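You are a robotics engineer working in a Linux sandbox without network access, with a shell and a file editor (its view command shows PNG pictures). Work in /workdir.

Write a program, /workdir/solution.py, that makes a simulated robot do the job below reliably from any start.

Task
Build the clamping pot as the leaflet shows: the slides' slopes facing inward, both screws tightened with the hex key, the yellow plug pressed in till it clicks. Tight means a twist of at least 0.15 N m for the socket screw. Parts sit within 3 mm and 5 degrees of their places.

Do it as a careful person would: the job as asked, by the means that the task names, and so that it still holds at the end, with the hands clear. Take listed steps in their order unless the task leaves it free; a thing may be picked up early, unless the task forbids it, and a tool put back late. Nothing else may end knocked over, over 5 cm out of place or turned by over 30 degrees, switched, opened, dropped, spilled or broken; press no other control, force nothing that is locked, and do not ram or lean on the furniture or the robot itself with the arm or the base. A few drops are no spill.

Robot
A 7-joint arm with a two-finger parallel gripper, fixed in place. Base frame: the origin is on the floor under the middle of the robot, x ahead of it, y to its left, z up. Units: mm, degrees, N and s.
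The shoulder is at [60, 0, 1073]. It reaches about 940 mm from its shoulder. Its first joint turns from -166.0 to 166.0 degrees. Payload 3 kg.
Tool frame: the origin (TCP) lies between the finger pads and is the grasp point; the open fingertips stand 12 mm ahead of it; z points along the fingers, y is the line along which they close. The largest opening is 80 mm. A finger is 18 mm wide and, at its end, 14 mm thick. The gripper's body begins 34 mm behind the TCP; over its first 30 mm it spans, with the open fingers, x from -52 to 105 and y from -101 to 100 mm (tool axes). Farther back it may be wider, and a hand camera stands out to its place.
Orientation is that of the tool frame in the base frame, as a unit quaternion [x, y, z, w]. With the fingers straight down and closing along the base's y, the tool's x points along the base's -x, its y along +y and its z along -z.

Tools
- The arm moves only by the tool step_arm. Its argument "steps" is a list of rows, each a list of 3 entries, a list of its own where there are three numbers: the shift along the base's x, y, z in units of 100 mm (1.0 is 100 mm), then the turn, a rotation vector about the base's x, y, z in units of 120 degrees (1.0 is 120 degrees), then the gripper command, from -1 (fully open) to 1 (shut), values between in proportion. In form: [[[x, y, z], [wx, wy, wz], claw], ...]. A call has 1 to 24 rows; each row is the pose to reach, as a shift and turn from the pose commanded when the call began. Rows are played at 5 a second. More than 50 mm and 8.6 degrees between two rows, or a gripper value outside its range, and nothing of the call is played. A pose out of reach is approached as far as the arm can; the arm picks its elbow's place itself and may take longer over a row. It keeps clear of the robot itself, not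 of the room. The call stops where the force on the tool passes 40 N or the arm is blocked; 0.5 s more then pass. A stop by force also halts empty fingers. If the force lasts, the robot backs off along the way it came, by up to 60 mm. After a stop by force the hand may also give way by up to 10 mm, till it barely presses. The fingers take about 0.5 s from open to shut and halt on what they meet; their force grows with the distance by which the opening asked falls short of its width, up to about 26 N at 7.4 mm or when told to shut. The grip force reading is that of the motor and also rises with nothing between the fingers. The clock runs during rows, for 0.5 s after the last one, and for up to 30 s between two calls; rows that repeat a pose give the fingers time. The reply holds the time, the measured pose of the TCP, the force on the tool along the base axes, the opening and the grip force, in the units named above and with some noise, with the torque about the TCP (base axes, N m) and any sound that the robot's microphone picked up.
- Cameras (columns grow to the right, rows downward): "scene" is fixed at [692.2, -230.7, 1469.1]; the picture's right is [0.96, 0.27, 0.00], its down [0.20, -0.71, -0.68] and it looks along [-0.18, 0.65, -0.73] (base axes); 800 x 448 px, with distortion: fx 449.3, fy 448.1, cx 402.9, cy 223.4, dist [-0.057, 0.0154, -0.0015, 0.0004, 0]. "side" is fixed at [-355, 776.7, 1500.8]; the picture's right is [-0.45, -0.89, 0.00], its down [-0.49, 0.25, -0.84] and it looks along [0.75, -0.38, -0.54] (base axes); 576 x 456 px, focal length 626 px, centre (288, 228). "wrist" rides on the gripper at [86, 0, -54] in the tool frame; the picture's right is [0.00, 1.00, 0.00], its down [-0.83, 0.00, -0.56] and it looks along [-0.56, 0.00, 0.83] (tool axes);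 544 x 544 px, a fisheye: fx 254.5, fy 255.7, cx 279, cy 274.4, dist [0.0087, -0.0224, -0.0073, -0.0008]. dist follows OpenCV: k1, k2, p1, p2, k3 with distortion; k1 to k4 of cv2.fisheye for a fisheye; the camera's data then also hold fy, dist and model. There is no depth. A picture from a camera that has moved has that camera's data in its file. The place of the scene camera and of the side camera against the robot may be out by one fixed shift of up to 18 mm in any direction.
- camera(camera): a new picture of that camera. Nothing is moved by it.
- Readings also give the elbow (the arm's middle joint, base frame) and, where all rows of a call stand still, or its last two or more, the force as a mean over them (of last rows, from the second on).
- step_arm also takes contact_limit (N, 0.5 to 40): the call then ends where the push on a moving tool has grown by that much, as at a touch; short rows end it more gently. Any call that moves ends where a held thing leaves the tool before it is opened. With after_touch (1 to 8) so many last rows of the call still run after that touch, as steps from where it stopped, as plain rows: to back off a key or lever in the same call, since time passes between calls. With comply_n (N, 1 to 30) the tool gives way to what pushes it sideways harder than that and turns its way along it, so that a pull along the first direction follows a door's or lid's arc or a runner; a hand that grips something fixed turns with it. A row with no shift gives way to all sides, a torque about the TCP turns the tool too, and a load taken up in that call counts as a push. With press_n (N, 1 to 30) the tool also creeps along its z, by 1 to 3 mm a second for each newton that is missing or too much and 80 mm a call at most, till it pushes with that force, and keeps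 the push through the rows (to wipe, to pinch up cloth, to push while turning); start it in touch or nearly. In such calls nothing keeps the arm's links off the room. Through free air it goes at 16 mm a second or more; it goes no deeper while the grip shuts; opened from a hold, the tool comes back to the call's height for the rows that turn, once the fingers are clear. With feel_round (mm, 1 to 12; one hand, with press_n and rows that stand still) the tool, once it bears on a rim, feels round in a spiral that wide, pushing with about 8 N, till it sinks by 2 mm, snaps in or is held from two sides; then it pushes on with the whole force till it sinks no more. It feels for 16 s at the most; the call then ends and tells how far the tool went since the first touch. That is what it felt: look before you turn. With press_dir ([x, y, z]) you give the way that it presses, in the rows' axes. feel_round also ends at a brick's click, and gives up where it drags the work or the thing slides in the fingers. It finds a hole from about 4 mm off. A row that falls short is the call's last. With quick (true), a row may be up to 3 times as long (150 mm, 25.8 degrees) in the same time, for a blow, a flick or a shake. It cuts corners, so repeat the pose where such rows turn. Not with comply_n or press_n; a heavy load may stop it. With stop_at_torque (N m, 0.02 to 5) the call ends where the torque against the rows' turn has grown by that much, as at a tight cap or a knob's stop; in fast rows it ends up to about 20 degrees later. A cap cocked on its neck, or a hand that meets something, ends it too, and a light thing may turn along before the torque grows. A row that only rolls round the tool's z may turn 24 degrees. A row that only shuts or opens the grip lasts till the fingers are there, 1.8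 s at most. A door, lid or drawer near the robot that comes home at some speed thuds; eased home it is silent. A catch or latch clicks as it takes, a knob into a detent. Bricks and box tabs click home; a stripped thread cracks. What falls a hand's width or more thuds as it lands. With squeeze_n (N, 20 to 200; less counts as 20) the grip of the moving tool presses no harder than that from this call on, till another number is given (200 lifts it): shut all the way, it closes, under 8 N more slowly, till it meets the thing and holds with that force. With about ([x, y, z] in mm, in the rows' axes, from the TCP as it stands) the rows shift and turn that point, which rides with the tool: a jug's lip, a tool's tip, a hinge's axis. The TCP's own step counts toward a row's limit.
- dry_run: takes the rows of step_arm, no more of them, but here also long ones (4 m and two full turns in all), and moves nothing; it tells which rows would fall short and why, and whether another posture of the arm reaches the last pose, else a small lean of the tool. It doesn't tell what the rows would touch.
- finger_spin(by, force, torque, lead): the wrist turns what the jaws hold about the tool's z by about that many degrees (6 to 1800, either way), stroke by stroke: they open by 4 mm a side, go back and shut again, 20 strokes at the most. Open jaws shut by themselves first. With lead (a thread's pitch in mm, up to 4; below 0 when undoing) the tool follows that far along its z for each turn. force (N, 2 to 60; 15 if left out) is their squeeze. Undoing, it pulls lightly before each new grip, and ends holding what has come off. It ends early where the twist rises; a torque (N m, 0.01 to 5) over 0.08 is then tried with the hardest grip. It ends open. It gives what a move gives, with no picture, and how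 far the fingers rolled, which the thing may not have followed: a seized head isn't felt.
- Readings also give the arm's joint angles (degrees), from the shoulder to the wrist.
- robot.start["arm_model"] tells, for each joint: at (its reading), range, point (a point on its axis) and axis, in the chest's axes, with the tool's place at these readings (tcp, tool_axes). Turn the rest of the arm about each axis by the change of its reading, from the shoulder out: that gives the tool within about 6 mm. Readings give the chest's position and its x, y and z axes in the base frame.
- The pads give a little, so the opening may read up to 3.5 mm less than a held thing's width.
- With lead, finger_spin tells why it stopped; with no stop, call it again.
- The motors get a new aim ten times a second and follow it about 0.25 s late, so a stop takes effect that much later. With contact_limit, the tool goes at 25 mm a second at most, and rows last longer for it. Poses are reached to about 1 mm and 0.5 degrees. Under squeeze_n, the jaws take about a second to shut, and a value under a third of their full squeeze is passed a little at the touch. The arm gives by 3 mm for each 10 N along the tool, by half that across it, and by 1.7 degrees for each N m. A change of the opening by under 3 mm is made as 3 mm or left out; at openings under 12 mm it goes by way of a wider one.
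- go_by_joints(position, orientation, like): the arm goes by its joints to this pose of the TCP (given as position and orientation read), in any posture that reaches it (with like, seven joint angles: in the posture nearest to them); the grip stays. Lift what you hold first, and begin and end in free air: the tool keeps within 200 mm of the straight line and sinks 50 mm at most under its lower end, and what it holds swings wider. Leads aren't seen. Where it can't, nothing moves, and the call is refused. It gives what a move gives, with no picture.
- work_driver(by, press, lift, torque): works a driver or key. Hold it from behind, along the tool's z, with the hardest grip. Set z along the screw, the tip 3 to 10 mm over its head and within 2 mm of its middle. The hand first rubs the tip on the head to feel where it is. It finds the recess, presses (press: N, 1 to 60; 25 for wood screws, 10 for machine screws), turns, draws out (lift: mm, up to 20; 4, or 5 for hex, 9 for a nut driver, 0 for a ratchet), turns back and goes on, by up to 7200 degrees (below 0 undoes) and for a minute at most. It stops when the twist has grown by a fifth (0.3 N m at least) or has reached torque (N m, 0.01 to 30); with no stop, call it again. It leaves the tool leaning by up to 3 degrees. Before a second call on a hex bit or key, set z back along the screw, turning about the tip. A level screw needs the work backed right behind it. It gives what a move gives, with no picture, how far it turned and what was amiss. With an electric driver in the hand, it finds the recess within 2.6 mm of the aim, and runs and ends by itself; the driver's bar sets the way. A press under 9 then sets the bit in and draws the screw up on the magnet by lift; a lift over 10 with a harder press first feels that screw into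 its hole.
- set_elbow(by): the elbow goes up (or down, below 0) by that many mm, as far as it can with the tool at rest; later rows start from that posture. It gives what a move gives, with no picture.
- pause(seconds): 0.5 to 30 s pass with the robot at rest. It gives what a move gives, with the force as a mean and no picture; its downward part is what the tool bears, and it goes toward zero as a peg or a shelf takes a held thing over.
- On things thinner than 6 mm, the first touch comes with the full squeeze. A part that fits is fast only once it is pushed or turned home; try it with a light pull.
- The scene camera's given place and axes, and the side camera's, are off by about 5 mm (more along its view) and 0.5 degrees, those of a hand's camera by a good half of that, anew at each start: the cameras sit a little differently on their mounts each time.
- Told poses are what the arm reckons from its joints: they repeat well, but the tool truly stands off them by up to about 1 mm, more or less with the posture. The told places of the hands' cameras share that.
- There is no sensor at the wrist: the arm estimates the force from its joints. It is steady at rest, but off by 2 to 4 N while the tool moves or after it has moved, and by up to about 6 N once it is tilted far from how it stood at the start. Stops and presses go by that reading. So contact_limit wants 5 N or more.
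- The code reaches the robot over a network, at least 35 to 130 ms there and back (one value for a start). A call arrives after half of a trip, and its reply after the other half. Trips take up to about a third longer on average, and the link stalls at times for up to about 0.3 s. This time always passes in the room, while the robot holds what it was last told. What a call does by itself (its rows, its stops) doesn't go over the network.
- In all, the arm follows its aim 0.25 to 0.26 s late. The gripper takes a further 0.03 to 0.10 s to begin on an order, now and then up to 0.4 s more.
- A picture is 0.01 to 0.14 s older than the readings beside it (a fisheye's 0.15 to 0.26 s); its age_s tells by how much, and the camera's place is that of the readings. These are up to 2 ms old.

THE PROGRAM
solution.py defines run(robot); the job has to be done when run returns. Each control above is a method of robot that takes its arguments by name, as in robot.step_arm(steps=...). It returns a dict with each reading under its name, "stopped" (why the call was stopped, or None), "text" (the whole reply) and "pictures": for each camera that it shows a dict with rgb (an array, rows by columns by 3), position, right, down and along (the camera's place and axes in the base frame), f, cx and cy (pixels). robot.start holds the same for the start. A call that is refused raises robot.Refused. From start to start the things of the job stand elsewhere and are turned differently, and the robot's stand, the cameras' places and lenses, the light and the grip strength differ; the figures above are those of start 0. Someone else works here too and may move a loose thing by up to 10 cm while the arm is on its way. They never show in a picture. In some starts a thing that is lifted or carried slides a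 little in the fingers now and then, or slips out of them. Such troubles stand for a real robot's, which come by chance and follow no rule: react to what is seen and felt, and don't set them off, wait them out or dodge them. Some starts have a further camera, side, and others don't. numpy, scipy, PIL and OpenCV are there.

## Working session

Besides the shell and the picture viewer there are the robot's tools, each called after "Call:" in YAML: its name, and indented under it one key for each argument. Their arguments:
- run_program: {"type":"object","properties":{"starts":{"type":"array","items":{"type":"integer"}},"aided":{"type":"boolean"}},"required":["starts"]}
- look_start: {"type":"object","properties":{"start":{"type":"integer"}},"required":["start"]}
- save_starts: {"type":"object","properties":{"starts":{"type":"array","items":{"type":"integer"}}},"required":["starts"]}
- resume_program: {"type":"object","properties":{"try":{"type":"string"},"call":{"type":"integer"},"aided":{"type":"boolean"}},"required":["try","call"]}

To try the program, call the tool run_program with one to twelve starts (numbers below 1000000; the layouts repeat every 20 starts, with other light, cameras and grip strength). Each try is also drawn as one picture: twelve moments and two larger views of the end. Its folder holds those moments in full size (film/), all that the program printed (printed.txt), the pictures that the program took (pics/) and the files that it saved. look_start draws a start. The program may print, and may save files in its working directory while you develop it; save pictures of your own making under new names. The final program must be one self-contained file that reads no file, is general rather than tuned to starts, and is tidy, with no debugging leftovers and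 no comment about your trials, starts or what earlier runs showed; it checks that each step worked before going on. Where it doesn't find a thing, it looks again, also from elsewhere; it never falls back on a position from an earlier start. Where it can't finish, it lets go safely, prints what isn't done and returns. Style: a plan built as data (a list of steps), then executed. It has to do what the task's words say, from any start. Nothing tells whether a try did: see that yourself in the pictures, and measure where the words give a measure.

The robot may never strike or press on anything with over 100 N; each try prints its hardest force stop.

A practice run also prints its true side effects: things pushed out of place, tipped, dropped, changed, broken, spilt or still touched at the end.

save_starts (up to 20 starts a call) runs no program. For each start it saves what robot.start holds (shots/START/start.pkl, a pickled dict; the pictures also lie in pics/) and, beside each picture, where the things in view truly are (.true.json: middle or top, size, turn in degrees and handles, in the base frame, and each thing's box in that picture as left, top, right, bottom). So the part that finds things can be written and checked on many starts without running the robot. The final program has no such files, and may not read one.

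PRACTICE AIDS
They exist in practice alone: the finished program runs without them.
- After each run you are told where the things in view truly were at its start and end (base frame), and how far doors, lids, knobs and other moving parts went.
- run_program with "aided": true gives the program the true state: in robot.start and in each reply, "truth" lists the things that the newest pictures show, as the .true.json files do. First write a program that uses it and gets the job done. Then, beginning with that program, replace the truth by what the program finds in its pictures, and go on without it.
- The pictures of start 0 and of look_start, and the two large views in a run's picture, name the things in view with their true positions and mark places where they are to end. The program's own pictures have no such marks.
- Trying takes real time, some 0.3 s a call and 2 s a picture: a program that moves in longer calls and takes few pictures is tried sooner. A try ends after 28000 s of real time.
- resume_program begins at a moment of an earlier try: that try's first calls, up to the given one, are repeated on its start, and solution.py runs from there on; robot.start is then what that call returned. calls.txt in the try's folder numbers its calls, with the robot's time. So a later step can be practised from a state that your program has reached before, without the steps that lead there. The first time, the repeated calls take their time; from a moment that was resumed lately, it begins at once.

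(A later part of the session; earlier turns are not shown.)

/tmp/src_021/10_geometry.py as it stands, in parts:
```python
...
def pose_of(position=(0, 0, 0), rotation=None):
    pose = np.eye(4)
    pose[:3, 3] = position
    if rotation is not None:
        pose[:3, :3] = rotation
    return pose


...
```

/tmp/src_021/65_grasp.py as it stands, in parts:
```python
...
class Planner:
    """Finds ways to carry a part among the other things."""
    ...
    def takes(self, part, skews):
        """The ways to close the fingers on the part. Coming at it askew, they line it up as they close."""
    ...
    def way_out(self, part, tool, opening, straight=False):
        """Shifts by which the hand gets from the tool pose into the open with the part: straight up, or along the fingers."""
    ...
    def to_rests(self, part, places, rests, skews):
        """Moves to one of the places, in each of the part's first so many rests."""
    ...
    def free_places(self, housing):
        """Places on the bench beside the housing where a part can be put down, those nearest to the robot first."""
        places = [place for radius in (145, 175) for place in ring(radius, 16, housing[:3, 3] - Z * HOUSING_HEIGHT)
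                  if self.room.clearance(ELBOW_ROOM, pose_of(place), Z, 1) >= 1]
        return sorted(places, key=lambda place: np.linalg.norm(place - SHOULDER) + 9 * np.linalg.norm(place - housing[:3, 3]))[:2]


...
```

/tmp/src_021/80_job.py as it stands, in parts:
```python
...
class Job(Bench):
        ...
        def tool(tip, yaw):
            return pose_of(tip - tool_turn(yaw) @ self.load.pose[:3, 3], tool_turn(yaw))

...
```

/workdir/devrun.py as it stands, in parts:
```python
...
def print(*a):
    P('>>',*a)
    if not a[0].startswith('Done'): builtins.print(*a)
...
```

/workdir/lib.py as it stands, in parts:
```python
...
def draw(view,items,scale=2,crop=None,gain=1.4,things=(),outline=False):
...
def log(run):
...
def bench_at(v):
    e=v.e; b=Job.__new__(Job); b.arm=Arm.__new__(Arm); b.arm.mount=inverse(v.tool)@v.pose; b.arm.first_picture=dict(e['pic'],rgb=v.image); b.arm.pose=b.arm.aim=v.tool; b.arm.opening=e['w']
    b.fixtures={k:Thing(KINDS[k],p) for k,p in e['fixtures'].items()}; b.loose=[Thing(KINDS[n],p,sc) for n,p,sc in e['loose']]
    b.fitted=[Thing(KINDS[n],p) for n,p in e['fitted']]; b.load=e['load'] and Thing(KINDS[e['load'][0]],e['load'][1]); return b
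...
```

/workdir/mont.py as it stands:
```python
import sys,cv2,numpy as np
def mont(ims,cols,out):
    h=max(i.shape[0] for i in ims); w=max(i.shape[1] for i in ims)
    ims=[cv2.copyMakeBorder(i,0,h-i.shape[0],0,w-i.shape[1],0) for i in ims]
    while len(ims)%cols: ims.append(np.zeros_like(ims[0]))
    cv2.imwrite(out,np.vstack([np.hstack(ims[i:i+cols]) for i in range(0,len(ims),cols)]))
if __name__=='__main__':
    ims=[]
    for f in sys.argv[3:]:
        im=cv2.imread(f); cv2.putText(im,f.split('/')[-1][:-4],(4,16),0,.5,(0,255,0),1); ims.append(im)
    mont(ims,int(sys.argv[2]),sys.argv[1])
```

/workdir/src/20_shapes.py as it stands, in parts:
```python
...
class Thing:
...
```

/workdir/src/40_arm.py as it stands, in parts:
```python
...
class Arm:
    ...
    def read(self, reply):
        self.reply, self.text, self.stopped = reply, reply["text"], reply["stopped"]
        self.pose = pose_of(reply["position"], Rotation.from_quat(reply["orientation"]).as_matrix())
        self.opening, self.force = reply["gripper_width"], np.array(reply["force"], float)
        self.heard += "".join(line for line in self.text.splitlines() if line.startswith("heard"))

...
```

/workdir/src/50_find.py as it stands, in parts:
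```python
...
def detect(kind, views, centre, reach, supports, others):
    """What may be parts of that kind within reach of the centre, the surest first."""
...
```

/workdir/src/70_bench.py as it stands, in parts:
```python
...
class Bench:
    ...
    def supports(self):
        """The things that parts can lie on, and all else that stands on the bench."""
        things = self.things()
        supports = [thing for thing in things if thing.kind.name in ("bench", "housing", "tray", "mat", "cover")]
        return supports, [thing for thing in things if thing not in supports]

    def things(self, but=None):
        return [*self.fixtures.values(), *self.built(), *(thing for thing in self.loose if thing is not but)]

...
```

Call:
run_program:
  starts: [96,97,99,100,101,102,103,104,105,106,108,109]
  aided: true

```text
start 96: the program ran to its end; ended at 1757 s after 877 calls; force stops 0; side effects: none; picture: runs/027_start96/film.png
truly, at the start (base frame, mm): pot housing middle [597.0, 448.0, 762.0], turned 57.0 degrees; bronze slide middle [384.0, 580.0, 760.0], turned -80.0 degrees; die spring middle [427.0, 515.0, 760.0], turned 43.0 degrees; bronze slide middle [424.0, 592.0, 760.0], turned -46.0 degrees; die spring middle [464.0, 550.0, 760.0], turned 43.0 degrees; bronze slide middle [460.0, 626.0, 760.0], turned -46.0 degrees; die spring middle [500.0, 584.0, 760.0], turned 43.0 degrees; bronze slide middle [479.0, 691.0, 760.0], turned 68.0 degrees; die spring middle [536.0, 619.0, 760.0], turned 43.0 degrees; centre bush middle [667.0, 285.0, 779.0], turned -45.0 degrees; pot cover middle [762.0, 317.0, 780.0], turned -45.0 degrees; dowel pin middle [620.0, 301.0, 755.0], turned -90.0 degrees; dowel pin middle [553.0, 223.0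, 755.0], turned 54.0 degrees; socket screw middle [629.0, 257.0, 763.0], turned -45.0 degrees; socket screw middle [658.0, 229.0, 763.0], turned -45.0 degrees; chip plug middle [676.0, 96.0, 754.0], turned 33.0 degrees
truly, at the end (base frame, mm): pot housing middle [597.0, 448.0, 762.0], turned 57.0 degrees; bronze slide middle [618.0, 434.0, 785.0], turned -33.0 degrees; die spring middle [637.0, 422.0, 785.0], turned 57.0 degrees; bronze slide middle [582.0, 426.0, 785.0], turned -123.0 degrees; die spring middle [623.0, 488.0, 785.0], turned -34.0 degrees; bronze slide middle [575.0, 463.0, 785.0], turned 146.0 degrees; die spring middle [557.0, 474.0, 785.0], turned 56.0 degrees; bronze slide middle [611.0, 470.0, 785.0], turned 57.0 degrees; die spring middle [571.0, 408.0, 785.0], turned 147.0 degrees; centre bush middle [596.0, 448.0, 787.0], turned 49.0 degrees; pot cover middle [597.0, 448.0, 800.0], turned 56.0 degrees; dowel pin middle [587.0, 493.0, 787.0], turned -123.0 degrees; dowel pin middle [606.0, 403.0, 787.0], turned 139.0 degrees; socket screw middle [642.0, 457.0, 794.0], turned -112.0 degrees; socket screw middle [552.0, 439.0, 794.0], turned -102.0 degrees; chip plug middle [597.0, 448.0, 818.0], turned 58.0 degrees
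Mishap: no slide could be taken.
Mishap: the key has swung in the fingers.
Mishap: the plug did not go in.

start 97: the program ran to its end; ended at 1515 s after 798 calls; force stops 0; side effects: none; picture: runs/027_start97/film.png
truly, at the start (base frame, mm): pot housing middle [567.0, 418.0, 762.0], turned -57.0 degrees; bronze slide middle [465.0, 634.0, 760.0], turned 154.0 degrees; die spring middle [416.0, 489.0, 760.0], turned 45.0 degrees; bronze slide middle [369.0, 525.0, 760.0], turned 107.0 degrees; die spring middle [451.0, 525.0, 760.0], turned 45.0 degrees; bronze slide middle [446.0, 601.0, 760.0], turned -45.0 degrees; die spring middle [487.0, 560.0, 760.0], turned 45.0 degrees; bronze slide middle [373.0, 610.0, 751.0], turned -47.0 degrees; die spring middle [522.0, 595.0, 760.0], turned 45.0 degrees; centre bush middle [667.0, 285.0, 779.0], turned -45.0 degrees; pot cover middle [762.0, 317.0, 780.0], turned -45.0 degrees; dowel pin middle [603.0, 165.0, 755.0], turned -57.0 degrees; dowel pin middle [634.0, 140.0, 755.0], turned -127.0 degrees; socket screw middle [629.0, 257.0, 763.0], turned -45.0 degrees; socket screw middle [730.0, 154.0, 745.0], turned -17.0 degrees; chip plug middle [670.0, 154.0, 766.0], turned -45.0 degrees
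truly, at the end (base frame, mm): pot housing middle [567.0, 418.0, 762.0], turned -57.0 degrees; bronze slide middle [589.0, 432.0, 785.0], turned 33.0 degrees; die spring middle [607.0, 444.0, 785.0], turned -57.0 degrees; bronze slide middle [552.0, 440.0, 785.0], turned 123.0 degrees; die spring middle [593.0, 378.0, 785.0], turned 33.0 degrees; bronze slide middle [545.0, 404.0, 785.0], turned -147.0 degrees; die spring middle [527.0, 392.0, 785.0], turned -57.0 degrees; bronze slide middle [581.0, 396.0, 785.0], turned -57.0 degrees; die spring middle [541.0, 458.0, 785.0], turned 33.0 degrees; centre bush middle [567.0, 418.0, 787.0], turned 23.0 degrees; pot cover middle [567.0, 419.0, 800.0], turned -57.0 degrees; dowel pin middle [522.0, 428.0, 787.0], turned -113.0 degrees; dowel pin middle [612.0, 409.0, 787.0], turned 0.0 degrees; socket screw middle [577.0, 463.0, 794.0], turned -152.0 degrees; socket screw middle [557.0, 373.0, 794.0], turned 176.0 degrees; chip plug middle [567.0, 419.0, 818.0], turned -16.0 degrees

start 99: the program ran to its end; ended at 1852 s after 957 calls; force stops 0; side effects: none; picture: runs/027_start99/film.png
truly, at the start (base frame, mm): pot housing middle [485.0, 411.0, 762.0], turned -49.0 degrees; bronze slide middle [308.0, 599.0, 748.0], turned -142.0 degrees; die spring middle [348.0, 482.0, 760.0], turned 46.0 degrees; bronze slide middle [344.0, 546.0, 760.0], turned -127.0 degrees; die spring middle [383.0, 518.0, 760.0], turned 46.0 degrees; bronze slide middle [333.0, 619.0, 748.0], turned 77.0 degrees; die spring middle [418.0, 554.0, 760.0], turned 46.0 degrees; bronze slide middle [402.0, 688.0, 748.0], turned -33.0 degrees; die spring middle [452.0, 590.0, 760.0], turned 46.0 degrees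; centre bush middle [596.0, 285.0, 779.0], turned -45.0 degrees; pot cover middle [692.0, 317.0, 780.0], turned -45.0 degrees; dowel pin middle [575.0, 329.0, 755.0], turned -80.0 degrees; dowel pin middle [544.0, 295.0, 755.0], turned -44.0 degrees; socket screw middle [559.0, 257.0, 763.0], turned -45.0 degrees; socket screw middle [761.0, 249.0, 745.0], turned -157.0 degrees; chip plug middle [600.0, 154.0, 766.0], turned -45.0 degrees
truly, at the end (base frame, mm): pot housing middle [485.0, 411.0, 762.0], turned -49.0 degrees; bronze slide middle [502.0, 392.0, 785.0], turned -49.0 degrees; die spring middle [516.0, 375.0, 785.0], turned 41.0 degrees; bronze slide middle [465.0, 394.0, 785.0], turned -139.0 degrees; die spring middle [453.0, 446.0, 785.0], turned 41.0 degrees; bronze slide middle [468.0, 430.0, 785.0], turned 131.0 degrees; die spring middle [449.0, 380.0, 785.0], turned -49.0 degrees; bronze slide middle [505.0, 428.0, 785.0], turned 42.0 degrees; die spring middle [521.0, 442.0, 785.0], turned 132.0 degrees; centre bush middle [485.0, 411.0, 787.0], turned 41.0 degrees; pot cover middle [485.0, 411.0, 800.0], turned -48.0 degrees; dowel pin middle [531.0, 408.0, 787.0], turned 141.0 degrees; dowel pin middle [439.0, 413.0, 787.0], turned 3.0 degrees; socket screw middle [482.0, 365.0, 794.0], turned -162.0 degrees; socket screw middle [488.0, 456.0, 794.0], turned 27.0 degrees; chip plug middle [485.0, 411.0, 818.0], turned -23.0 degrees
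Mishap: the slide slipped out.
Mishap: the key has swung in the fingers.

start 100: the program ran to its end; ended at 1529 s after 797 calls; force stops 1, the hardest at 40 N; side effects: none; picture: runs/027_start100/film.png
truly, at the start (base frame, mm): pot housing middle [621.0, 444.0, 762.0], turned -44.0 degrees; bronze slide middle [428.0, 595.0, 760.0], turned -149.0 degrees; die spring middle [387.0, 491.0, 760.0], turned 28.0 degrees; bronze slide middle [385.0, 585.0, 760.0], turned -141.0 degrees; die spring middle [431.0, 515.0, 760.0], turned 28.0 degrees; bronze slide middle [456.0, 621.0, 760.0], turned -96.0 degrees; die spring middle [475.0, 539.0, 760.0], turned 28.0 degrees; bronze slide middle [518.0, 617.0, 760.0], turned 63.0 degrees; die spring middle [519.0, 563.0, 760.0], turned 28.0 degrees; centre bush middle [667.0, 285.0, 779.0], turned -45.0 degrees; pot cover middle [762.0, 317.0, 780.0], turned -45.0 degrees; dowel pin middle [624.0, 304.0, 755.0], turned 97.0 degrees; dowel pin middle [627.0, 198.0, 761.0], turned -45.0 degrees; socket screw middle [626.0, 143.0, 745.0], turned 132.0 degrees; socket screw middle [658.0, 229.0, 763.0], turned -45.0 degrees; chip plug middle [669.0, 85.0, 749.0], turned -130.0 degrees
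truly, at the end (base frame, mm): pot housing middle [621.0, 444.0, 762.0], turned -44.0 degrees; bronze slide middle [603.0, 425.0, 785.0], turned -134.0 degrees; die spring middle [655.0, 411.0, 786.0], turned 46.0 degrees; bronze slide middle [602.0, 463.0, 785.0], turned 136.0 degrees; die spring middle [588.0, 410.0, 785.0], turned -44.0 degrees; bronze slide middle [640.0, 426.0, 785.0], turned -44.0 degrees; die spring middle [587.0, 477.0, 785.0], turned 46.0 degrees; bronze slide middle [639.0, 463.0, 785.0], turned 46.0 degrees; die spring middle [654.0, 478.0, 785.0], turned -44.0 degrees; centre bush middle [621.0, 444.0, 787.0], turned -66.0 degrees; pot cover middle [622.0, 444.0, 800.0], turned -44.0 degrees; dowel pin middle [667.0, 445.0, 787.0], turned -35.0 degrees; socket screw middle [620.0, 490.0, 794.0], turned 48.0 degrees; socket screw middle [622.0, 398.0, 794.0], turned -52.0 degrees; chip plug middle [622.0, 444.0, 819.0], turned -148.0 degrees; orange hex key middle [709.0, 193.0, 799.0], turned -135.0 degrees
Mishap: no bush could be taken.

start 101: the program ran to its end; ended at 1534 s after 827 calls; force stops 0; side effects: none; picture: runs/027_start101/film.png
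truly, at the start (base frame, mm): pot housing middle [569.0, 396.0, 762.0], turned -44.0 degrees; bronze slide middle [399.0, 607.0, 760.0], turned -44.0 degrees; die spring middle [394.0, 462.0, 760.0], turned 47.0 degrees; bronze slide middle [340.0, 571.0, 748.0], turned 41.0 degrees; die spring middle [428.0, 499.0, 760.0], turned 47.0 degrees; bronze slide middle [419.0, 575.0, 760.0], turned -43.0 degrees; die spring middle [461.0, 536.0, 760.0], turned 47.0 degrees; bronze slide middle [510.0, 509.0, 748.0], turned 61.0 degrees; die spring middle [495.0, 572.0, 760.0], turned 47.0 degrees; centre bush middle [631.0, 250.0, 779.0], turned -45.0 degrees; pot cover middle [727.0, 281.0, 780.0], turned -45.0 degrees; dowel pin middle [651.0, 329.0, 755.0], turned 143.0 degrees; dowel pin middle [590.0, 56.0, 755.0], turned 175.0 degrees; socket screw middle [522.0, 197.0, 745.0], turned 51.0 degrees; socket screw middle [798.0, 227.0, 745.0], turned -73.0 degrees; chip plug middle [635.0, 119.0, 766.0], turned -45.0 degrees
truly, at the end (base frame, mm): pot housing middle [569.0, 396.0, 762.0], turned -44.0 degrees; bronze slide middle [587.0, 378.0, 785.0], turned -44.0 degrees; die spring middle [603.0, 363.0, 785.0], turned 47.0 degrees; bronze slide middle [587.0, 414.0, 785.0], turned 47.0 degrees; die spring middle [535.0, 429.0, 785.0], turned 46.0 degrees; bronze slide middle [551.0, 377.0, 785.0], turned -133.0 degrees; die spring middle [603.0, 431.0, 785.0], turned -44.0 degrees; bronze slide middle [550.0, 414.0, 785.0], turned 136.0 degrees; die spring middle [536.0, 361.0, 785.0], turned -43.0 degrees; centre bush middle [569.0, 396.0, 787.0], turned 23.0 degrees; pot cover middle [569.0, 396.0, 800.0], turned -44.0 degrees; dowel pin middle [615.0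, 396.0, 787.0], turned 3.0 degrees; dowel pin middle [523.0, 395.0, 787.0], turned 143.0 degrees; socket screw middle [568.0, 442.0, 794.0], turned -1.0 degrees; socket screw middle [570.0, 350.0, 794.0], turned 152.0 degrees; chip plug middle [569.0, 396.0, 819.0], turned -38.0 degrees

start 102: the program ran to its end; ended at 1628 s after 889 calls; force stops 0; side effects: none; picture: runs/027_start102/film.png
truly, at the start (base frame, mm): pot housing middle [548.0, 380.0, 762.0], turned 130.0 degrees; bronze slide middle [401.0, 556.0, 760.0], turned -43.0 degrees; die spring middle [396.0, 460.0, 760.0], turned 52.0 degrees; bronze slide middle [363.0, 490.0, 760.0], turned -72.0 degrees; die spring middle [427.0, 500.0, 760.0], turned 52.0 degrees; bronze slide middle [337.0, 533.0, 760.0], turned -142.0 degrees; die spring middle [457.0, 539.0, 760.0], turned 52.0 degrees; bronze slide middle [463.0, 658.0, 748.0], turned -34.0 degrees; die spring middle [488.0, 579.0, 760.0], turned 52.0 degrees; centre bush middle [630.0, 259.0, 779.0], turned -44.0 degrees; pot cover middle [725.0, 292.0, 780.0], turned -44.0 degrees; dowel pin middle [562.0, 199.0, 761.0], turned -44.0 degrees; dowel pin middle [549.0, 235.0, 755.0], turned -127.0 degrees; socket screw middle [593.0, 231.0, 763.0], turned -44.0 degrees; socket screw middle [621.0, 203.0, 763.0], turned -44.0 degrees; chip plug middle [635.0, 128.0, 766.0], turned -44.0 degrees
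truly, at the end (base frame, mm): pot housing middle [548.0, 380.0, 762.0], turned 130.0 degrees; bronze slide middle [565.0, 359.0, 785.0], turned -50.0 degrees; die spring middle [512.0, 348.0, 785.0], turned -49.0 degrees; bronze slide middle [528.0, 363.0, 785.0], turned -140.0 degrees; die spring middle [518.0, 416.0, 785.0], turned 40.0 degrees; bronze slide middle [568.0, 396.0, 785.0], turned 40.0 degrees; die spring middle [584.0, 410.0, 785.0], turned -50.0 degrees; bronze slide middle [532.0, 399.0, 785.0], turned 130.0 degrees; die spring middle [579.0, 343.0, 785.0], turned 40.0 degrees; centre bush middle [548.0, 380.0, 787.0], turned 40.0 degrees; pot cover middle [548.0, 380.0, 800.0], turned -50.0 degrees; dowel pin middle [594.0, 376.0, 787.0], turned -15.0 degrees; dowel pin middle [502.0, 384.0, 787.0], turned -110.0 degrees; socket screw middle [552.0, 425.0, 794.0], turned -84.0 degrees; socket screw middle [544.0, 334.0, 794.0], turned -82.0 degrees; chip plug middle [548.0, 380.0, 818.0], turned -24.0 degrees
Mishap: stopped in row 7: the held thing left the tool; the commanded pose is now the measured one.

start 103: the program ran to its end; ended at 2019 s after 1024 calls; force stops 0; side effects: none; picture: runs/027_start103/film.png
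truly, at the start (base frame, mm): pot housing middle [528.0, 511.0, 762.0], turned -45.0 degrees; bronze slide middle [319.0, 694.0, 748.0], turned 129.0 degrees; die spring middle [356.0, 558.0, 760.0], turned 45.0 degrees; bronze slide middle [343.0, 615.0, 760.0], turned -171.0 degrees; die spring middle [392.0, 594.0, 760.0], turned 45.0 degrees; bronze slide middle [384.0, 648.0, 760.0], turned 141.0 degrees; die spring middle [427.0, 629.0, 760.0], turned 45.0 degrees; bronze slide middle [388.0, 762.0, 746.0], turned 84.0 degrees; die spring middle [462.0, 665.0, 760.0], turned 45.0 degrees; centre bush middle [596.0, 356.0, 779.0], turned -45.0 degrees; pot cover middle [692.0, 387.0, 780.0], turned -45.0 degrees; dowel pin middle [540.0, 227.0, 755.0], turned 171.0 degrees; dowel pin middle [581.0, 403.0, 755.0], turned -8.0 degrees; socket screw middle [591.0, 137.0, 745.0], turned -161.0 degrees; socket screw middle [718.0, 282.0, 745.0], turned -20.0 degrees; chip plug middle [600.0, 225.0, 766.0], turned -45.0 degrees
truly, at the end (base frame, mm): pot housing middle [528.0, 511.0, 762.0], turned -45.0 degrees; bronze slide middle [509.0, 529.0, 785.0], turned 135.0 degrees; die spring middle [494.0, 545.0, 785.0], turned 45.0 degrees; bronze slide middle [509.0, 492.0, 785.0], turned -136.0 degrees; die spring middle [561.0, 545.0, 785.0], turned -45.0 degrees; bronze slide middle [546.0, 530.0, 785.0], turned 45.0 degrees; die spring middle [562.0, 477.0, 785.0], turned 45.0 degrees; bronze slide middle [546.0, 492.0, 785.0], turned -45.0 degrees; die spring middle [494.0, 477.0, 785.0], turned -45.0 degrees; centre bush middle [527.0, 511.0, 787.0], turned -118.0 degrees; pot cover middle [527.0, 511.0, 800.0], turned -45.0 degrees; dowel pin middle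 [481.0, 511.0, 787.0], turned 123.0 degrees; dowel pin middle [573.0, 511.0, 787.0], turned -146.0 degrees; socket screw middle [528.0, 465.0, 794.0], turned 179.0 degrees; socket screw middle [528.0, 557.0, 794.0], turned 160.0 degrees; chip plug middle [527.0, 511.0, 818.0], turned -17.0 degrees
Mishap: the key has swung in the fingers.
Mishap: the key has swung in the fingers.
Mishap: the key has swung in the fingers.

start 104: the program ran to its end; ended at 1568 s after 791 calls; force stops 0; side effects: none; picture: runs/027_start104/film.png
truly, at the start (base frame, mm): pot housing middle [518.0, 492.0, 762.0], turned 67.0 degrees; bronze slide middle [355.0, 627.0, 760.0], turned -45.0 degrees; die spring middle [385.0, 599.0, 760.0], turned 45.0 degrees; bronze slide middle [324.0, 658.0, 760.0], turned 120.0 degrees; die spring middle [421.0, 635.0, 760.0], turned 45.0 degrees; bronze slide middle [415.0, 754.0, 760.0], turned -45.0 degrees; die spring middle [456.0, 670.0, 760.0], turned 45.0 degrees; bronze slide middle [464.0, 627.0, 760.0], turned 159.0 degrees; die spring middle [491.0, 706.0, 760.0], turned 45.0 degrees; centre bush middle [632.0, 391.0, 779.0], turned -45.0 degrees; pot cover middle [727.0, 423.0, 780.0], turned -45.0 degrees; dowel pin middle [687.0, 552.0, 755.0], turned -45.0 degrees; dowel pin middle [534.0, 312.0, 755.0], turned 94.0 degrees; socket screw middle [594.0, 363.0, 763.0], turned -45.0 degrees; socket screw middle [622.0, 335.0, 763.0], turned -45.0 degrees; chip plug middle [635.0, 260.0, 766.0], turned -45.0 degrees
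truly, at the end (base frame, mm): pot housing middle [518.0, 492.0, 762.0], turned 67.0 degrees; bronze slide middle [507.0, 468.0, 785.0], turned -113.0 degrees; die spring middle [474.0, 511.0, 785.0], turned 67.0 degrees; bronze slide middle [528.0, 516.0, 785.0], turned 67.0 degrees; die spring middle [562.0, 474.0, 785.0], turned 67.0 degrees; bronze slide middle [542.0, 482.0, 785.0], turned -23.0 degrees; die spring middle [537.0, 536.0, 785.0], turned -23.0 degrees; bronze slide middle [494.0, 503.0, 785.0], turned 157.0 degrees; die spring middle [499.0, 448.0, 785.0], turned -23.0 degrees; centre bush middle [518.0, 492.0, 787.0], turned 47.0 degrees; pot cover middle [518.0, 492.0, 800.0], turned 66.0 degrees; dowel pin middle [501.0, 535.0, 787.0], turned 20.0 degrees; dowel pin middle [535.0, 450.0, 787.0], turned 165.0 degrees; socket screw middle [475.0, 475.0, 794.0], turned 172.0 degrees; socket screw middle [561.0, 509.0, 794.0], turned -96.0 degrees; chip plug middle [518.0, 492.0, 818.0], turned -5.0 degrees
Mishap: stopped in row 7: the held thing left the tool; the commanded pose is now the measured one.

start 105: the program ran to its end; ended at 1360 s after 738 calls; force stops 0; side effects: none; picture: runs/027_start105/film.png
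truly, at the start (base frame, mm): pot housing middle [453.0, 540.0, 762.0], turned -46.0 degrees; bronze slide middle [326.0, 672.0, 760.0], turned 25.0 degrees; die spring middle [274.0, 560.0, 760.0], turned 44.0 degrees; bronze slide middle [216.0, 610.0, 760.0], turned 86.0 degrees; die spring middle [310.0, 595.0, 760.0], turned 44.0 degrees; bronze slide middle [255.0, 669.0, 760.0], turned 46.0 degrees; die spring middle [345.0, 631.0, 760.0], turned 44.0 degrees; bronze slide middle [335.0, 745.0, 760.0], turned 71.0 degrees; die spring middle [380.0, 666.0, 760.0], turned 44.0 degrees; centre bush middle [525.0, 356.0, 779.0], turned -45.0 degrees; pot cover middle [621.0, 387.0, 780.0], turned -45.0 degrees; dowel pin middle [470.0, 235.0, 755.0], turned -100.0 degrees; dowel pin middle [559.0, 455.0, 755.0], turned -145.0 degrees; socket screw middle [406.0, 303.0, 745.0], turned 51.0 degrees; socket screw middle [700.0, 330.0, 745.0], turned 48.0 degrees; chip plug middle [529.0, 225.0, 766.0], turned -45.0 degrees
truly, at the end (base frame, mm): pot housing middle [453.0, 540.0, 762.0], turned -46.0 degrees; bronze slide middle [472.0, 558.0, 785.0], turned 44.0 degrees; die spring middle [487.0, 573.0, 785.0], turned -46.0 degrees; bronze slide middle [435.0, 559.0, 785.0], turned 134.0 degrees; die spring middle [419.0, 508.0, 785.0], turned -46.0 degrees; bronze slide middle [434.0, 522.0, 785.0], turned -136.0 degrees; die spring middle [420.0, 574.0, 785.0], turned 44.0 degrees; bronze slide middle [471.0, 522.0, 785.0], turned -46.0 degrees; die spring middle [486.0, 506.0, 785.0], turned 45.0 degrees; centre bush middle [453.0, 540.0, 787.0], turned -23.0 degrees; pot cover middle [453.0, 540.0, 800.0], turned -46.0 degrees; dowel pin middle [407.0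, 541.0, 787.0], turned -148.0 degrees; dowel pin middle [499.0, 539.0, 787.0], turned 82.0 degrees; socket screw middle [454.0, 586.0, 794.0], turned 55.0 degrees; socket screw middle [452.0, 494.0, 794.0], turned 159.0 degrees; chip plug middle [453.0, 540.0, 819.0], turned -29.0 degrees

start 106: the program ran to its end; ended at 1612 s after 828 calls; force stops 0; side effects: none; picture: runs/027_start106/film.png
truly, at the start (base frame, mm): pot housing middle [496.0, 366.0, 762.0], turned -48.0 degrees; bronze slide middle [289.0, 497.0, 760.0], turned -90.0 degrees; die spring middle [362.0, 439.0, 760.0], turned 52.0 degrees; bronze slide middle [316.0, 473.0, 760.0], turned 66.0 degrees; die spring middle [392.0, 479.0, 760.0], turned 52.0 degrees; bronze slide middle [373.0, 568.0, 760.0], turned 129.0 degrees; die spring middle [423.0, 518.0, 760.0], turned 52.0 degrees; bronze slide middle [431.0, 597.0, 760.0], turned -47.0 degrees; die spring middle [453.0, 558.0, 760.0], turned 52.0 degrees; centre bush middle [596.0, 214.0, 779.0], turned -45.0 degrees; pot cover middle [692.0, 246.0, 780.0], turned -45.0 degrees; dowel pin middle [625.0, 310.0, 755.0], turned 35.0 degrees; dowel pin middle [570.0, 247.0, 755.0], turned 28.0 degrees; socket screw middle [559.0, 187.0, 763.0], turned -45.0 degrees; socket screw middle [727.0, 141.0, 745.0], turned 14.0 degrees; chip plug middle [600.0, 83.0, 766.0], turned -45.0 degrees
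truly, at the end (base frame, mm): pot housing middle [496.0, 366.0, 762.0], turned -48.0 degrees; bronze slide middle [513.0, 347.0, 785.0], turned -48.0 degrees; die spring middle [459.0, 334.0, 785.0], turned -48.0 degrees; bronze slide middle [479.0, 385.0, 785.0], turned 132.0 degrees; die spring middle [528.0, 331.0, 785.0], turned -138.0 degrees; bronze slide middle [516.0, 383.0, 785.0], turned 42.0 degrees; die spring middle [464.0, 401.0, 785.0], turned 42.0 degrees; bronze slide middle [477.0, 348.0, 785.0], turned -138.0 degrees; centre bush middle [496.0, 366.0, 787.0], turned 42.0 degrees; pot cover middle [496.0, 366.0, 800.0], turned -48.0 degrees; dowel pin middle [450.0, 368.0, 787.0], turned 78.0 degrees; dowel pin middle [542.0, 363.0, 787.0], turned -29.0 degrees; socket screw middle [499.0, 412.0, 794.0], turned -73.0 degrees; socket screw middle [494.0, 320.0, 794.0], turned -95.0 degrees; chip plug middle [495.0, 366.0, 819.0], turned -16.0 degrees; orange hex key middle [638.0, 122.0, 799.0], turned -135.0 degrees
Mishap: stopped in row 21: the held thing left the tool; the commanded pose is now the measured one.

start 108: the program ran to its end; ended at 1548 s after 790 calls; force stops 0; side effects: none; picture: runs/027_start108/film.png
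truly, at the start (base frame, mm): pot housing middle [542.0, 525.0, 762.0], turned 74.0 degrees; bronze slide middle [334.0, 627.0, 760.0], turned -41.0 degrees; die spring middle [378.0, 589.0, 760.0], turned 49.0 degrees; bronze slide middle [367.0, 664.0, 760.0], turned -41.0 degrees; die spring middle [411.0, 626.0, 760.0], turned 49.0 degrees; bronze slide middle [400.0, 694.0, 760.0], turned 126.0 degrees; die spring middle [443.0, 664.0, 760.0], turned 49.0 degrees; bronze slide middle [325.0, 699.0, 748.0], turned -92.0 degrees; die spring middle [476.0, 702.0, 760.0], turned 49.0 degrees; centre bush middle [631.0, 391.0, 779.0], turned -45.0 degrees; pot cover middle [727.0, 423.0, 780.0], turned -45.0 degrees; dowel pin middle [563.0, 332.0, 761.0], turned -45.0 degrees; dowel pin middle [643.0, 212.0, 755.0], turned -166.0 degrees; socket screw middle [565.0, 275.0, 745.0], turned -173.0 degrees; socket screw middle [622.0, 335.0, 763.0], turned -45.0 degrees; chip plug middle [635.0, 260.0, 766.0], turned -45.0 degrees
truly, at the end (base frame, mm): pot housing middle [542.0, 525.0, 762.0], turned 74.0 degrees; bronze slide middle [567.0, 519.0, 785.0], turned -16.0 degrees; die spring middle [588.0, 513.0, 785.0], turned -106.0 degrees; bronze slide middle [535.0, 500.0, 785.0], turned -106.0 degrees; die spring middle [497.0, 538.0, 785.0], turned 74.0 degrees; bronze slide middle [549.0, 551.0, 785.0], turned 74.0 degrees; die spring middle [529.0, 480.0, 785.0], turned -15.0 degrees; bronze slide middle [517.0, 532.0, 785.0], turned 164.0 degrees; die spring middle [556.0, 571.0, 785.0], turned -16.0 degrees; centre bush middle [542.0, 525.0, 787.0], turned 45.0 degrees; pot cover middle [542.0, 525.0, 800.0], turned 74.0 degrees; dowel pin middle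 [520.0, 566.0, 787.0], turned -24.0 degrees; dowel pin middle [565.0, 485.0, 787.0], turned -164.0 degrees; socket screw middle [502.0, 503.0, 794.0], turned 98.0 degrees; socket screw middle [583.0, 548.0, 794.0], turned -101.0 degrees; chip plug middle [542.0, 525.0, 818.0], turned -24.0 degrees

start 109: the program ran to its end; ended at 2190 s after 1283 calls; force stops 0; side effects: none; picture: runs/027_start109/film.png
truly, at the start (base frame, mm): pot housing middle [426.0, 405.0, 762.0], turned -52.0 degrees; bronze slide middle [206.0, 554.0, 760.0], turned 139.0 degrees; die spring middle [271.0, 495.0, 760.0], turned 45.0 degrees; bronze slide middle [264.0, 571.0, 760.0], turned -44.0 degrees; die spring middle [306.0, 530.0, 760.0], turned 45.0 degrees; bronze slide middle [308.0, 624.0, 760.0], turned 129.0 degrees; die spring middle [341.0, 566.0, 760.0], turned 45.0 degrees; bronze slide middle [392.0, 567.0, 760.0], turned 97.0 degrees; die spring middle [376.0, 602.0, 760.0], turned 45.0 degrees; centre bush middle [525.0, 285.0, 779.0], turned -45.0 degrees; pot cover middle [621.0, 317.0, 780.0], turned -45.0 degrees; dowel pin middle [451.0, 267.0, 755.0], turned 15.0 degrees; dowel pin middle [641.0, 416.0, 755.0], turned 40.0 degrees; socket screw middle [488.0, 257.0, 763.0], turned -45.0 degrees; socket screw middle [595.0, 150.0, 745.0], turned 175.0 degrees; chip plug middle [529.0, 154.0, 766.0], turned -45.0 degrees
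truly, at the end (base frame, mm): pot housing middle [426.0, 405.0, 762.0], turned -52.0 degrees; bronze slide middle [410.0, 426.0, 785.0], turned 128.0 degrees; die spring middle [271.0, 495.0, 760.0], turned 46.0 degrees; bronze slide middle [429.0, 262.0, 748.0], turned 128.0 degrees; die spring middle [306.0, 530.0, 760.0], turned 46.0 degrees; bronze slide middle [446.0, 421.0, 785.0], turned 37.0 degrees; die spring middle [341.0, 566.0, 760.0], turned 46.0 degrees; bronze slide middle [405.0, 389.0, 785.0], turned -143.0 degrees; die spring middle [376.0, 602.0, 760.0], turned 46.0 degrees; centre bush middle [426.0, 405.0, 787.0], turned 54.0 degrees; pot cover middle [621.0, 317.0, 780.0], turned -45.0 degrees; dowel pin middle [451.0, 267.0, 755.0], turned 15.0 degrees; dowel pin middle [641.0, 416.0, 755.0], turned 40.0 degrees; socket screw middle [488.0, 257.0, 763.0], turned -45.0 degrees; socket screw middle [595.0, 150.0, 745.0], turned 175.0 degrees; chip plug middle [529.0, 154.0, 766.0], turned -45.0 degrees
Mishap: the slide slipped out.
Mishap: stopped in row 7: the held thing left the tool; the commanded pose is now the measured one.
Mishap: the slide slipped out.
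Mishap: stopped in row 4: the held thing left the tool; the commanded pose is now the measured one.
Mishap: no slide could be taken.
Mishap: no slide could be taken.
Mishap: no slide could be taken.
Mishap: no slide could be taken.
Mishap: no slide could be taken.
Mishap: no slide could be taken.
Stopped: something is missing or out of reach. Not done: find the parts; put the slides into the channels, slopes inward; put the springs behind the slides; put the pins into the green holes; put the cover on the pins; put the screws into their holes; tighten both screws with the hex key; put the plug into the cover; press the plug in till it clicks; leave the key as it stood.
```

```bash
cd /workdir; grep -v "Done: f\|fit_part\|  see \|held \|closed to" runs/027_start109/dev.txt | cut -c1-175 | tail -75
```

```text
[548 c329 #84] let go at [46.5, -137.4, -31.9] F [-2.3, -0.3, -3.4] w 20.9
[566 c341 #87] confirm slide [344.3, 284.9, 747.0] 2 0.74 [7.5, -4.8, -0.2] lean 90 [0.2, -0.0, 1.2]
[566 c342 #87] move 38/-14 -> -20/-0 w 22 32.0 cost 8.1 stage ways 1
[591 c346 #88]    close_on slide 0.72 [0.1, 0.0, 0.1] [1.0, -0.0, -1.0] False
[598 c348 #88] took w 21.2 21.2 [-1.2, 0.0, 0.9]
[606 c353 #88] let go at [45.7, -137.1, -31.4] F [-2.2, -0.2, -2.6] w 20.9
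[623 c366 #91] confirm slide [344.3, 284.9, 747.0] 0 0.81 [0.9, -1.2, -0.0] lean 1 [0.8, 0.4, 1.1]
[623 c367 #91] move 9/-1 -> 10/0 w 16 28.0 cost 2.3  ways 1
[627 c371 #92]    close_on slide 0.88 [-0.6, 0.0, -0.1] [0.0, -0.0, -1.0] False
[633 c373 #92] took w 15.1 15.1 [-0.3, 0.0, 0.3]
[704 c434 #110] survey 6 cov0:73 key0:72 plu0:79 sli5:79 spr0:75 spr0:72 spr0:71 spr0:64 scr0:83 scr2:81 pin0:68 pin0:64
[743 c448 #114] confirm slide [379.5, 316.9, 745.1] 5 0.77 [0.1, 0.2, 0.1] lean 135 [0.4, -0.1, 0.8]
[743 c449 #114] move 25/-0 -> -20/-0 w 16 30.0 cost 8.9 stage ways 1
[778 c453 #115]    close_on slide 0.84 [0.2, -0.3, 0.1] [-0.0, 0.0, 1.0] False
[784 c455 #115] took w 14.8 14.8 [0.1, 0.0, 0.3]
[794 c460 #115] let go at [46.0, -137.5, -35.0] F [-0.3, -0.2, -1.2] w 14.8
[811 c473 #118] confirm slide [344.3, 284.9, 747.0] 4 0.84 [1.1, 0.8, 0.1] lean 180 [0.6, 0.3, 1.0]
[811 c474 #118] move 38/-14 -> -20/-0 w 16 32.0 cost 6.6 stage ways 1
[847 c478 #119]    close_on slide 0.68 [0.1, -0.2, 0.2] [-0.0, 0.0, 0.0] False
[853 c480 #119] took w 14.9 14.9 [-0.3, 0.0, 0.0]
[863 c485 #119] let go at [46.2, -137.2, -29.8] F [-1.7, -3.5, -0.7] w 14.9
[878 c498 #122] confirm slide [344.3, 284.9, 750.0] 1 0.65 [8.9, -1.3, -0.0] lean 90 [0.8, 0.4, 1.1]
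[878 c499 #122] move 10/0 -> -5/0 w 16 28.0 cost 1.4 stage ways 1
[892 c503 #123]    close_on slide 0.86 [-0.7, 0.0, -0.1] [-0.0, -0.0, 1.0] False
[898 c505 #123] took w 15.1 15.1 [-0.4, 0.0, 0.7]
[910 c511 #123] let go at [46.3, -137.3, -29.8] F [0.4, -0.7, -1.4] w 15.1
[926 c524 #126] confirm slide [344.3, 284.9, 750.0] 1 0.80 [-2.3, 0.1, 0.1] lean 89 [1.0, 0.0, 1.0]
[926 c525 #126] move 38/7 -> -20/-0 w 16 32.4 cost 5.3 stage ways 1
[945 c529 #127]    close_on slide 0.59 [-0.1, -0.2, -0.1] [-0.0, -0.0, 0.0] False
[952 c531 #127] took w 15.1 15.1 [-0.1, 0.0, 0.2]
[962 c536 #127] let go at [46.0, -137.3, -30.3] F [-0.4, -0.5, -2.4] w 15.1
[979 c549 #130] confirm slide [344.3, 284.9, 747.0] 0 0.85 [2.6, -0.2, -0.2] lean 1 [1.1, 0.3, 1.3]
[979 c550 #130] move 10/-1 -> 10/-0 w 16 28.0 cost 2.5  ways 1
[986 c554 #131]    close_on slide 0.54 [2.9, 0.5, 0.6] [-0.0, 0.0, 1.0] False
[992 c556 #131] took w 14.9 14.9 [0.0, 0.0, 0.3]
[993 c557 #131] >> Mishap: the slide slipped out.
[1045 c600 #144]    raise_elbow [90.0, 25.6, -24.0, 125.2, 19.0, 32.4, -13.1]
[1064 c618 #150] survey 6 cov0:72 key0:65 plu0:88 sli2:76 spr0:76 spr0:73 spr0:71 spr0:69 scr0:84 scr2:75 pin0:63 pin0:56
[1083 c619 #150]    raise_elbow [24.3, 34.6, -17.7, 104.8, 26.3, 60.7, 23.8]
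[1097 c628 #153] confirm slide [321.3, 267.1, 746.8] 2 0.78 [-0.4, -0.2, 0.0] lean 90 [1.1, 0.0, 1.2]
[1097 c629 #153] move 50/1 -> -10/-0 w 22 38.2 cost 7.1 stage ways 1
[1117 c633 #154]    close_on slide 0.76 [0.2, 0.3, 0.2] [-0.0, 0.0, 0.0] False
[1123 c635 #154] took w 21.2 21.2 [-0.4, 0.0, 0.3]
[1132 c640 #154] let go at [46.0, -137.6, -32.0] F [0.6, 0.2, -1.2] w 21.2
[1148 c653 #157] confirm slide [344.3, 284.9, 747.0] 0 0.70 [4.2, -0.4, 0.0] lean 1 [0.5, 0.5, 1.0]
[1148 c654 #157] move 10/0 -> 10/0 w 16 28.0 cost 2.3  ways 1
[1153 c658 #158]    close_on slide 0.82 [-0.4, -0.1, -0.0] [0.0, -0.0, -0.0] False
[1159 c660 #158] took w 14.9 14.9 [0.2, 0.0, 0.7]
[1226 c717 #175] survey 6 cov0:70 key0:69 plu0:84 sli2:83 spr0:79 spr0:74 spr0:68 spr0:66 scr0:86 scr2:77 pin0:73 pin0:64
[1254 c726 #178] confirm slide [428.8, 261.7, 746.8] 2 0.84 [0.0, -0.1, 0.1] lean 91 [0.1, 0.4, 1.1]
[1254 c726 #178] >> Mishap: no slide could be taken.
[1335 c765 #190]    raise_elbow [-31.3, 23.6, 36.0, 135.1, 2.4, 28.4, -103.9]
[1401 c807 #204] confirm slide [428.6, 261.8, 746.5] 2 0.84 [0.3, -0.1, 0.4] lean 90 [0.1, 0.3, 1.1]
[1401 c807 #204] survey 6 cov0:76 key0:70 plu0:90 spr0:78 spr0:76 spr0:72 spr0:71 scr0:82 scr2:79 pin0:74 pin0:63 sli2:84
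[1412 c816 #207] confirm slide [428.9, 261.7, 746.9] 2 0.82 [-0.2, 0.1, -0.0] lean 90 [0.3, 0.3, 1.1]
[1412 c816 #207] >> Mishap: no slide could be taken.
[1573 c909 #237] confirm slide [428.6, 261.8, 746.9] 2 0.86 [0.2, -0.2, -0.2] lean 90 [0.2, 0.4, 1.3]
[1573 c909 #237] survey 6 cov0:71 key0:76 plu0:91 spr0:75 spr0:74 spr0:69 spr0:68 scr2:79 scr0:73 pin0:69 pin0:65 sli2:86
[1584 c918 #240] confirm slide [428.8, 261.6, 746.7] 2 0.85 [-0.1, 0.1, 0.1] lean 90 [0.3, 0.3, 1.2]
[1584 c918 #240] >> Mishap: no slide could be taken.
[1748 c1019 #273] confirm slide [428.8, 261.7, 747.0] 2 0.82 [0.0, 0.2, -0.0] lean 91 [0.2, 0.1, 1.1]
[1748 c1019 #273] survey 6 cov0:75 key0:78 plu0:90 spr0:73 spr0:72 spr0:69 spr0:64 scr2:87 scr0:78 pin0:74 pin0:55 sli2:82
[1759 c1028 #276] confirm slide [428.8, 261.9, 746.9] 2 0.83 [-0.1, -0.2, -0.0] lean 91 [0.3, 0.3, 1.1]
[1759 c1028 #276] >> Mishap: no slide could be taken.
[1854 c1085 #294]    raise_elbow [29.2, 14.5, -22.1, 138.0, 6.9, 49.0, -5.3]
[1943 c1140 #312] confirm slide [428.9, 261.7, 747.1] 2 0.83 [0.0, -0.2, -0.4] lean 90 [0.1, 0.5, 1.3]
[1943 c1140 #312] survey 6 cov0:75 key0:77 plu0:88 spr0:73 spr0:73 spr0:70 spr0:63 scr2:79 scr0:75 pin0:68 pin0:53 sli2:83
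[1954 c1149 #315] confirm slide [428.9, 261.5, 746.7] 2 0.85 [0.0, 0.1, -0.0] lean 91 [0.1, 0.4, 1.3]
[1954 c1149 #315] >> Mishap: no slide could be taken.
[2146 c1271 #355] confirm slide [428.7, 261.5, 746.9] 2 0.85 [0.3, 0.1, -0.2] lean 91 [-0.0, 0.4, 1.3]
[2146 c1271 #355] survey 6 cov0:79 key0:69 plu0:81 spr0:76 spr0:71 spr0:70 spr0:63 scr0:78 scr2:75 pin0:57 pin0:55 sli2:85
[2156 c1280 #358] confirm slide [429.0, 261.6, 746.7] 2 0.83 [-0.1, 0.0, -0.1] lean 91 [0.1, 0.3, 1.4]
[2156 c1280 #358] >> Mishap: no slide could be taken.
[2188 c1281 #358] >> Stopped: something is missing or out of reach. Not done: find the parts; put the slides into the channels, slopes inward; put the springs behind the slide
[2190 c1283 #358] END cpu 732 wall 2552
```

```bash
cd /workdir; grep -B6 -A8 "passed\|40 N\|force on the tool p" runs/027_start100/dev.txt | cut -c1-200 | head -40; grep -B8 -A12 "did not go in" runs/027_start96/dev.txt | cut -c1-200; grep -c unwind runs/027*/dev.txt | tr '\n' ' '
```

```text
[538 c388 #101]    close_on spring 0.80 [-0.0, 0.3, 0.0] [-0.0, -0.0, 0.0] False
[544 c390 #101]   closed to 14.7
[544 c390 #101] took w 14.7 14.7 [-0.4, 0.0, -0.4]
[548 c394 #101]   held spring true-believed(tool) [-1.2, 0.5, 0.0] tilt 90 90 w 14.7
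[548 c394 #102]    see 0.84 [-0.1, 0.3, -0.3, 0.1, -0.0, 0.1]
[555 c398 #102] let go at [-46.7, 0.4, 3.5] F [-0.4, 0.3, -0.6] w 14.7
[556 c399 #102]   STOP stopped in row 2: the force on the tool passed its limit at  |  F [1.9, 1.8, 1.1] w 24.6 at [-50.8, 0.1, 12.9]
[570 c410 #105]    fit_part spring 0.83 [1.5, 0.3, -0.2] [2.0, -1.0, -0.0] ('true', [0.4, 0.1, 0.0], 90)
[579 c419 #108] confirm spring [388.3, 490.6, 759.7] 0 0.73 [0.2, 0.3, 0.3] lean 90 [-1.5, 0.1, 0.0]
[579 c420 #108] move 0/0 -> 0/-0 w 16 28.0 cost 1.4  ways 1
[586 c424 #109]    close_on spring 0.80 [-0.0, 0.6, -0.0] [-0.0, -0.0, 1.0] False
[592 c426 #109]   closed to 14.7
[592 c426 #109] took w 14.7 14.7 [0.1, 0.0, 0.2]
[597 c430 #109]   held spring true-believed(tool) [-0.5, -0.1, -0.7] tilt 90 90 w 14.7
[597 c430 #110]    see 0.77 [-0.1, -0.3, -0.0, 0.1, 0.0, 0.1]
[1594 c781 #186] move 0/1 -> -0/-0 w 38 50.0 cost 0.5  ways 1
[1602 c785 #187]    close_on plug 0.81 [0.0, -0.0, -0.1] [-0.0, -0.0, -0.0] False
[1608 c787 #187]   closed to 36.8
[1608 c787 #187] took w 36.8 36.8 [-2.2, 0.0, -4.3]
[1615 c791 #187]   held plug true-believed(tool) [-0.0, 0.6, -0.8] tilt 0 1 w 36.8
[1615 c791 #188]    see 0.73 [-0.2, -0.6, 0.1, 0.1, -0.0, 0.3]
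[1618 c793 #188]   STOP stopped in row 6: the force on the tool changed by as much a |  F [-0.8, 0.2, 1.2] w 36.8 at [-1.5, 1.7, 30.7]
[1635 c794 #188]   STOP  | the tool went since the first touch: [0.8, -0.7, 0.0] F [-4.7, 3.3, 6.9] w 36.7 at [-1.3, 0.6, 30.6]
[1635 c794 #188] >> Mishap: the plug did not go in.
[1647 c799 #188] let go at [-251.6, -265.3, -39.9] F [-0.5, 2.0, 0.2] w 36.7
[1650 c801 #188] put back
[1650 c801 #188] >> Done: free the hand.
[1663 c812 #191] confirm plug [679.6, 91.7, 754.0] 0 0.82 [-2.9, -3.3, -4.9] lean 1 [0.3, -0.3, -0.1]
[1663 c813 #191] move -0/1 -> 0/-0 w 38 50.0 cost 0.5  ways 1
[1672 c818 #192]    close_on plug 0.83 [0.1, 0.0, -0.0] [-0.0, -0.0, -0.0] False
[1678 c820 #192]   closed to 36.6
[1678 c820 #192] took w 36.6 36.6 [0.4, 0.0, 0.1]
[1684 c824 #192]   held plug true-believed(tool) [-0.4, -0.2, -0.5] tilt 0 0 w 36.6
[1684 c824 #193]    see 0.71 [-0.0, -0.6, 0.2, 0.1, -0.0, 0.0]
[1688 c826 #193] let go at [-0.3, -1.3, 27.3] F [-1.4, 0.2, 0.5] w 36.6
[1701 c838 #196]    fit_part plug 0.78 [-0.1, -0.0, -1.4] [1.0, 1.0, -2.0] ('true', [-0.5, 0.8, -0.6], 0)
runs/027_start100/dev.txt:0 runs/027_start101/dev.txt:0 runs/027_start102/dev.txt:0 runs/027_start103/dev.txt:1 runs/027_start104/dev.txt:0 runs/027_start105/dev.txt:0 runs/027_start106/dev.txt:1 runs/027_start108/dev.txt:0 runs/027_start109/dev.txt:0 runs/027_start96/dev.txt:0 runs/027_start97/dev.txt:0 runs/027_start99/dev.txt:1 
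```

```bash
cd /workdir; cat > t1.py <<'E'
exec(open('lib.py').read())
V=log('027_start109')
ims=[]
for i in (175,176,177):
    v=V[i]; ims.append(cv2.resize(draw(v,[],scale=3,crop=((429,262,747),130),gain=1.3),(400,400)))
cv2.imwrite('pics/a.png',np.hstack(ims))
b=bench_at(V[177]); vs=V[175:178]
part=[Thing(KINDS[n],p,s) for n,p,s in V[174].e['loose'] if n=='slide']
k=KINDS['slide']
part=detect(k,vs,np.array([429,262,747.]),40,*b.supports())[0]; print(part.pose)
pl=Planner(b.things()); places=pl.free_places(b.housing); print(places)
for nm,sk in (('SQ',SQUARE),('ASK',ASKEW),('CR',CROSSWISE)):
    t=time.time(); T=pl.takes(part,sk); print(nm,len(T),time.time()-t)
    ok=0
    for x in T:
        c=x.costs+x.hold.costs; tool=x.pose@pose_of(x.hold.places[c.argmin()],x.hold.rotation)
        w=pl.way_out(Thing(k,x.pose),tool,x.opening); ok+=bool(w)
        if w and ok<8: print('  ',x.hold.width,round(c.min(),1),np.degrees(np.arcsin(tool[2,:2])).round())
    print(' ok',ok,'moves',len(list(itertools.islice(pl.to_rests(part,places,3,sk),5))))
E
python3 t1.py
```

```text
[[ -0.62   0.01  -0.79 428.81]
 [  0.79   0.    -0.62 261.61]
 [ -0.    -1.    -0.01 746.93]
 [  0.     0.     0.     1.  ]]
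[array([344.3 , 284.87, 738.96]), array([304.29, 324.88, 738.96])]
SQ 32 1.4262924194335938
   16 2.3 [-20.  -1.]
   16 2.7 [-20.  -1.]
   16 1.3 [-10.  -1.]
   16 1.6 [-10.  -1.]
   16 0.9 [ 0. -1.]
   16 1.4 [ 0. -1.]
   16 1.1 [10. -1.]
 ok 18 moves 5
ASK 530 4.514526844024658
   16 2.3 [-20.  -1.]
   16 2.7 [-20.  -1.]
   16 3.9 [-20.  -8.]
   16 3.9 [-20.  -8.]
   16 5.7 [-19. -15.]
   16 6.2 [-19. -15.]
   16 4.1 [-20.  -8.]
 ok 348 moves 5
CR 58 1.3090929985046387
   16 5.0 [-20.  -1.]
   16 7.9 [-20.  -1.]
   16 7.4 [-20.  -1.]
   16 4.0 [-10.  -1.]
   16 6.9 [-10.  -1.]
   16 6.8 [-10.  -1.]
   16 12.2 [-10.  -1.]
 ok 38 moves 5
```

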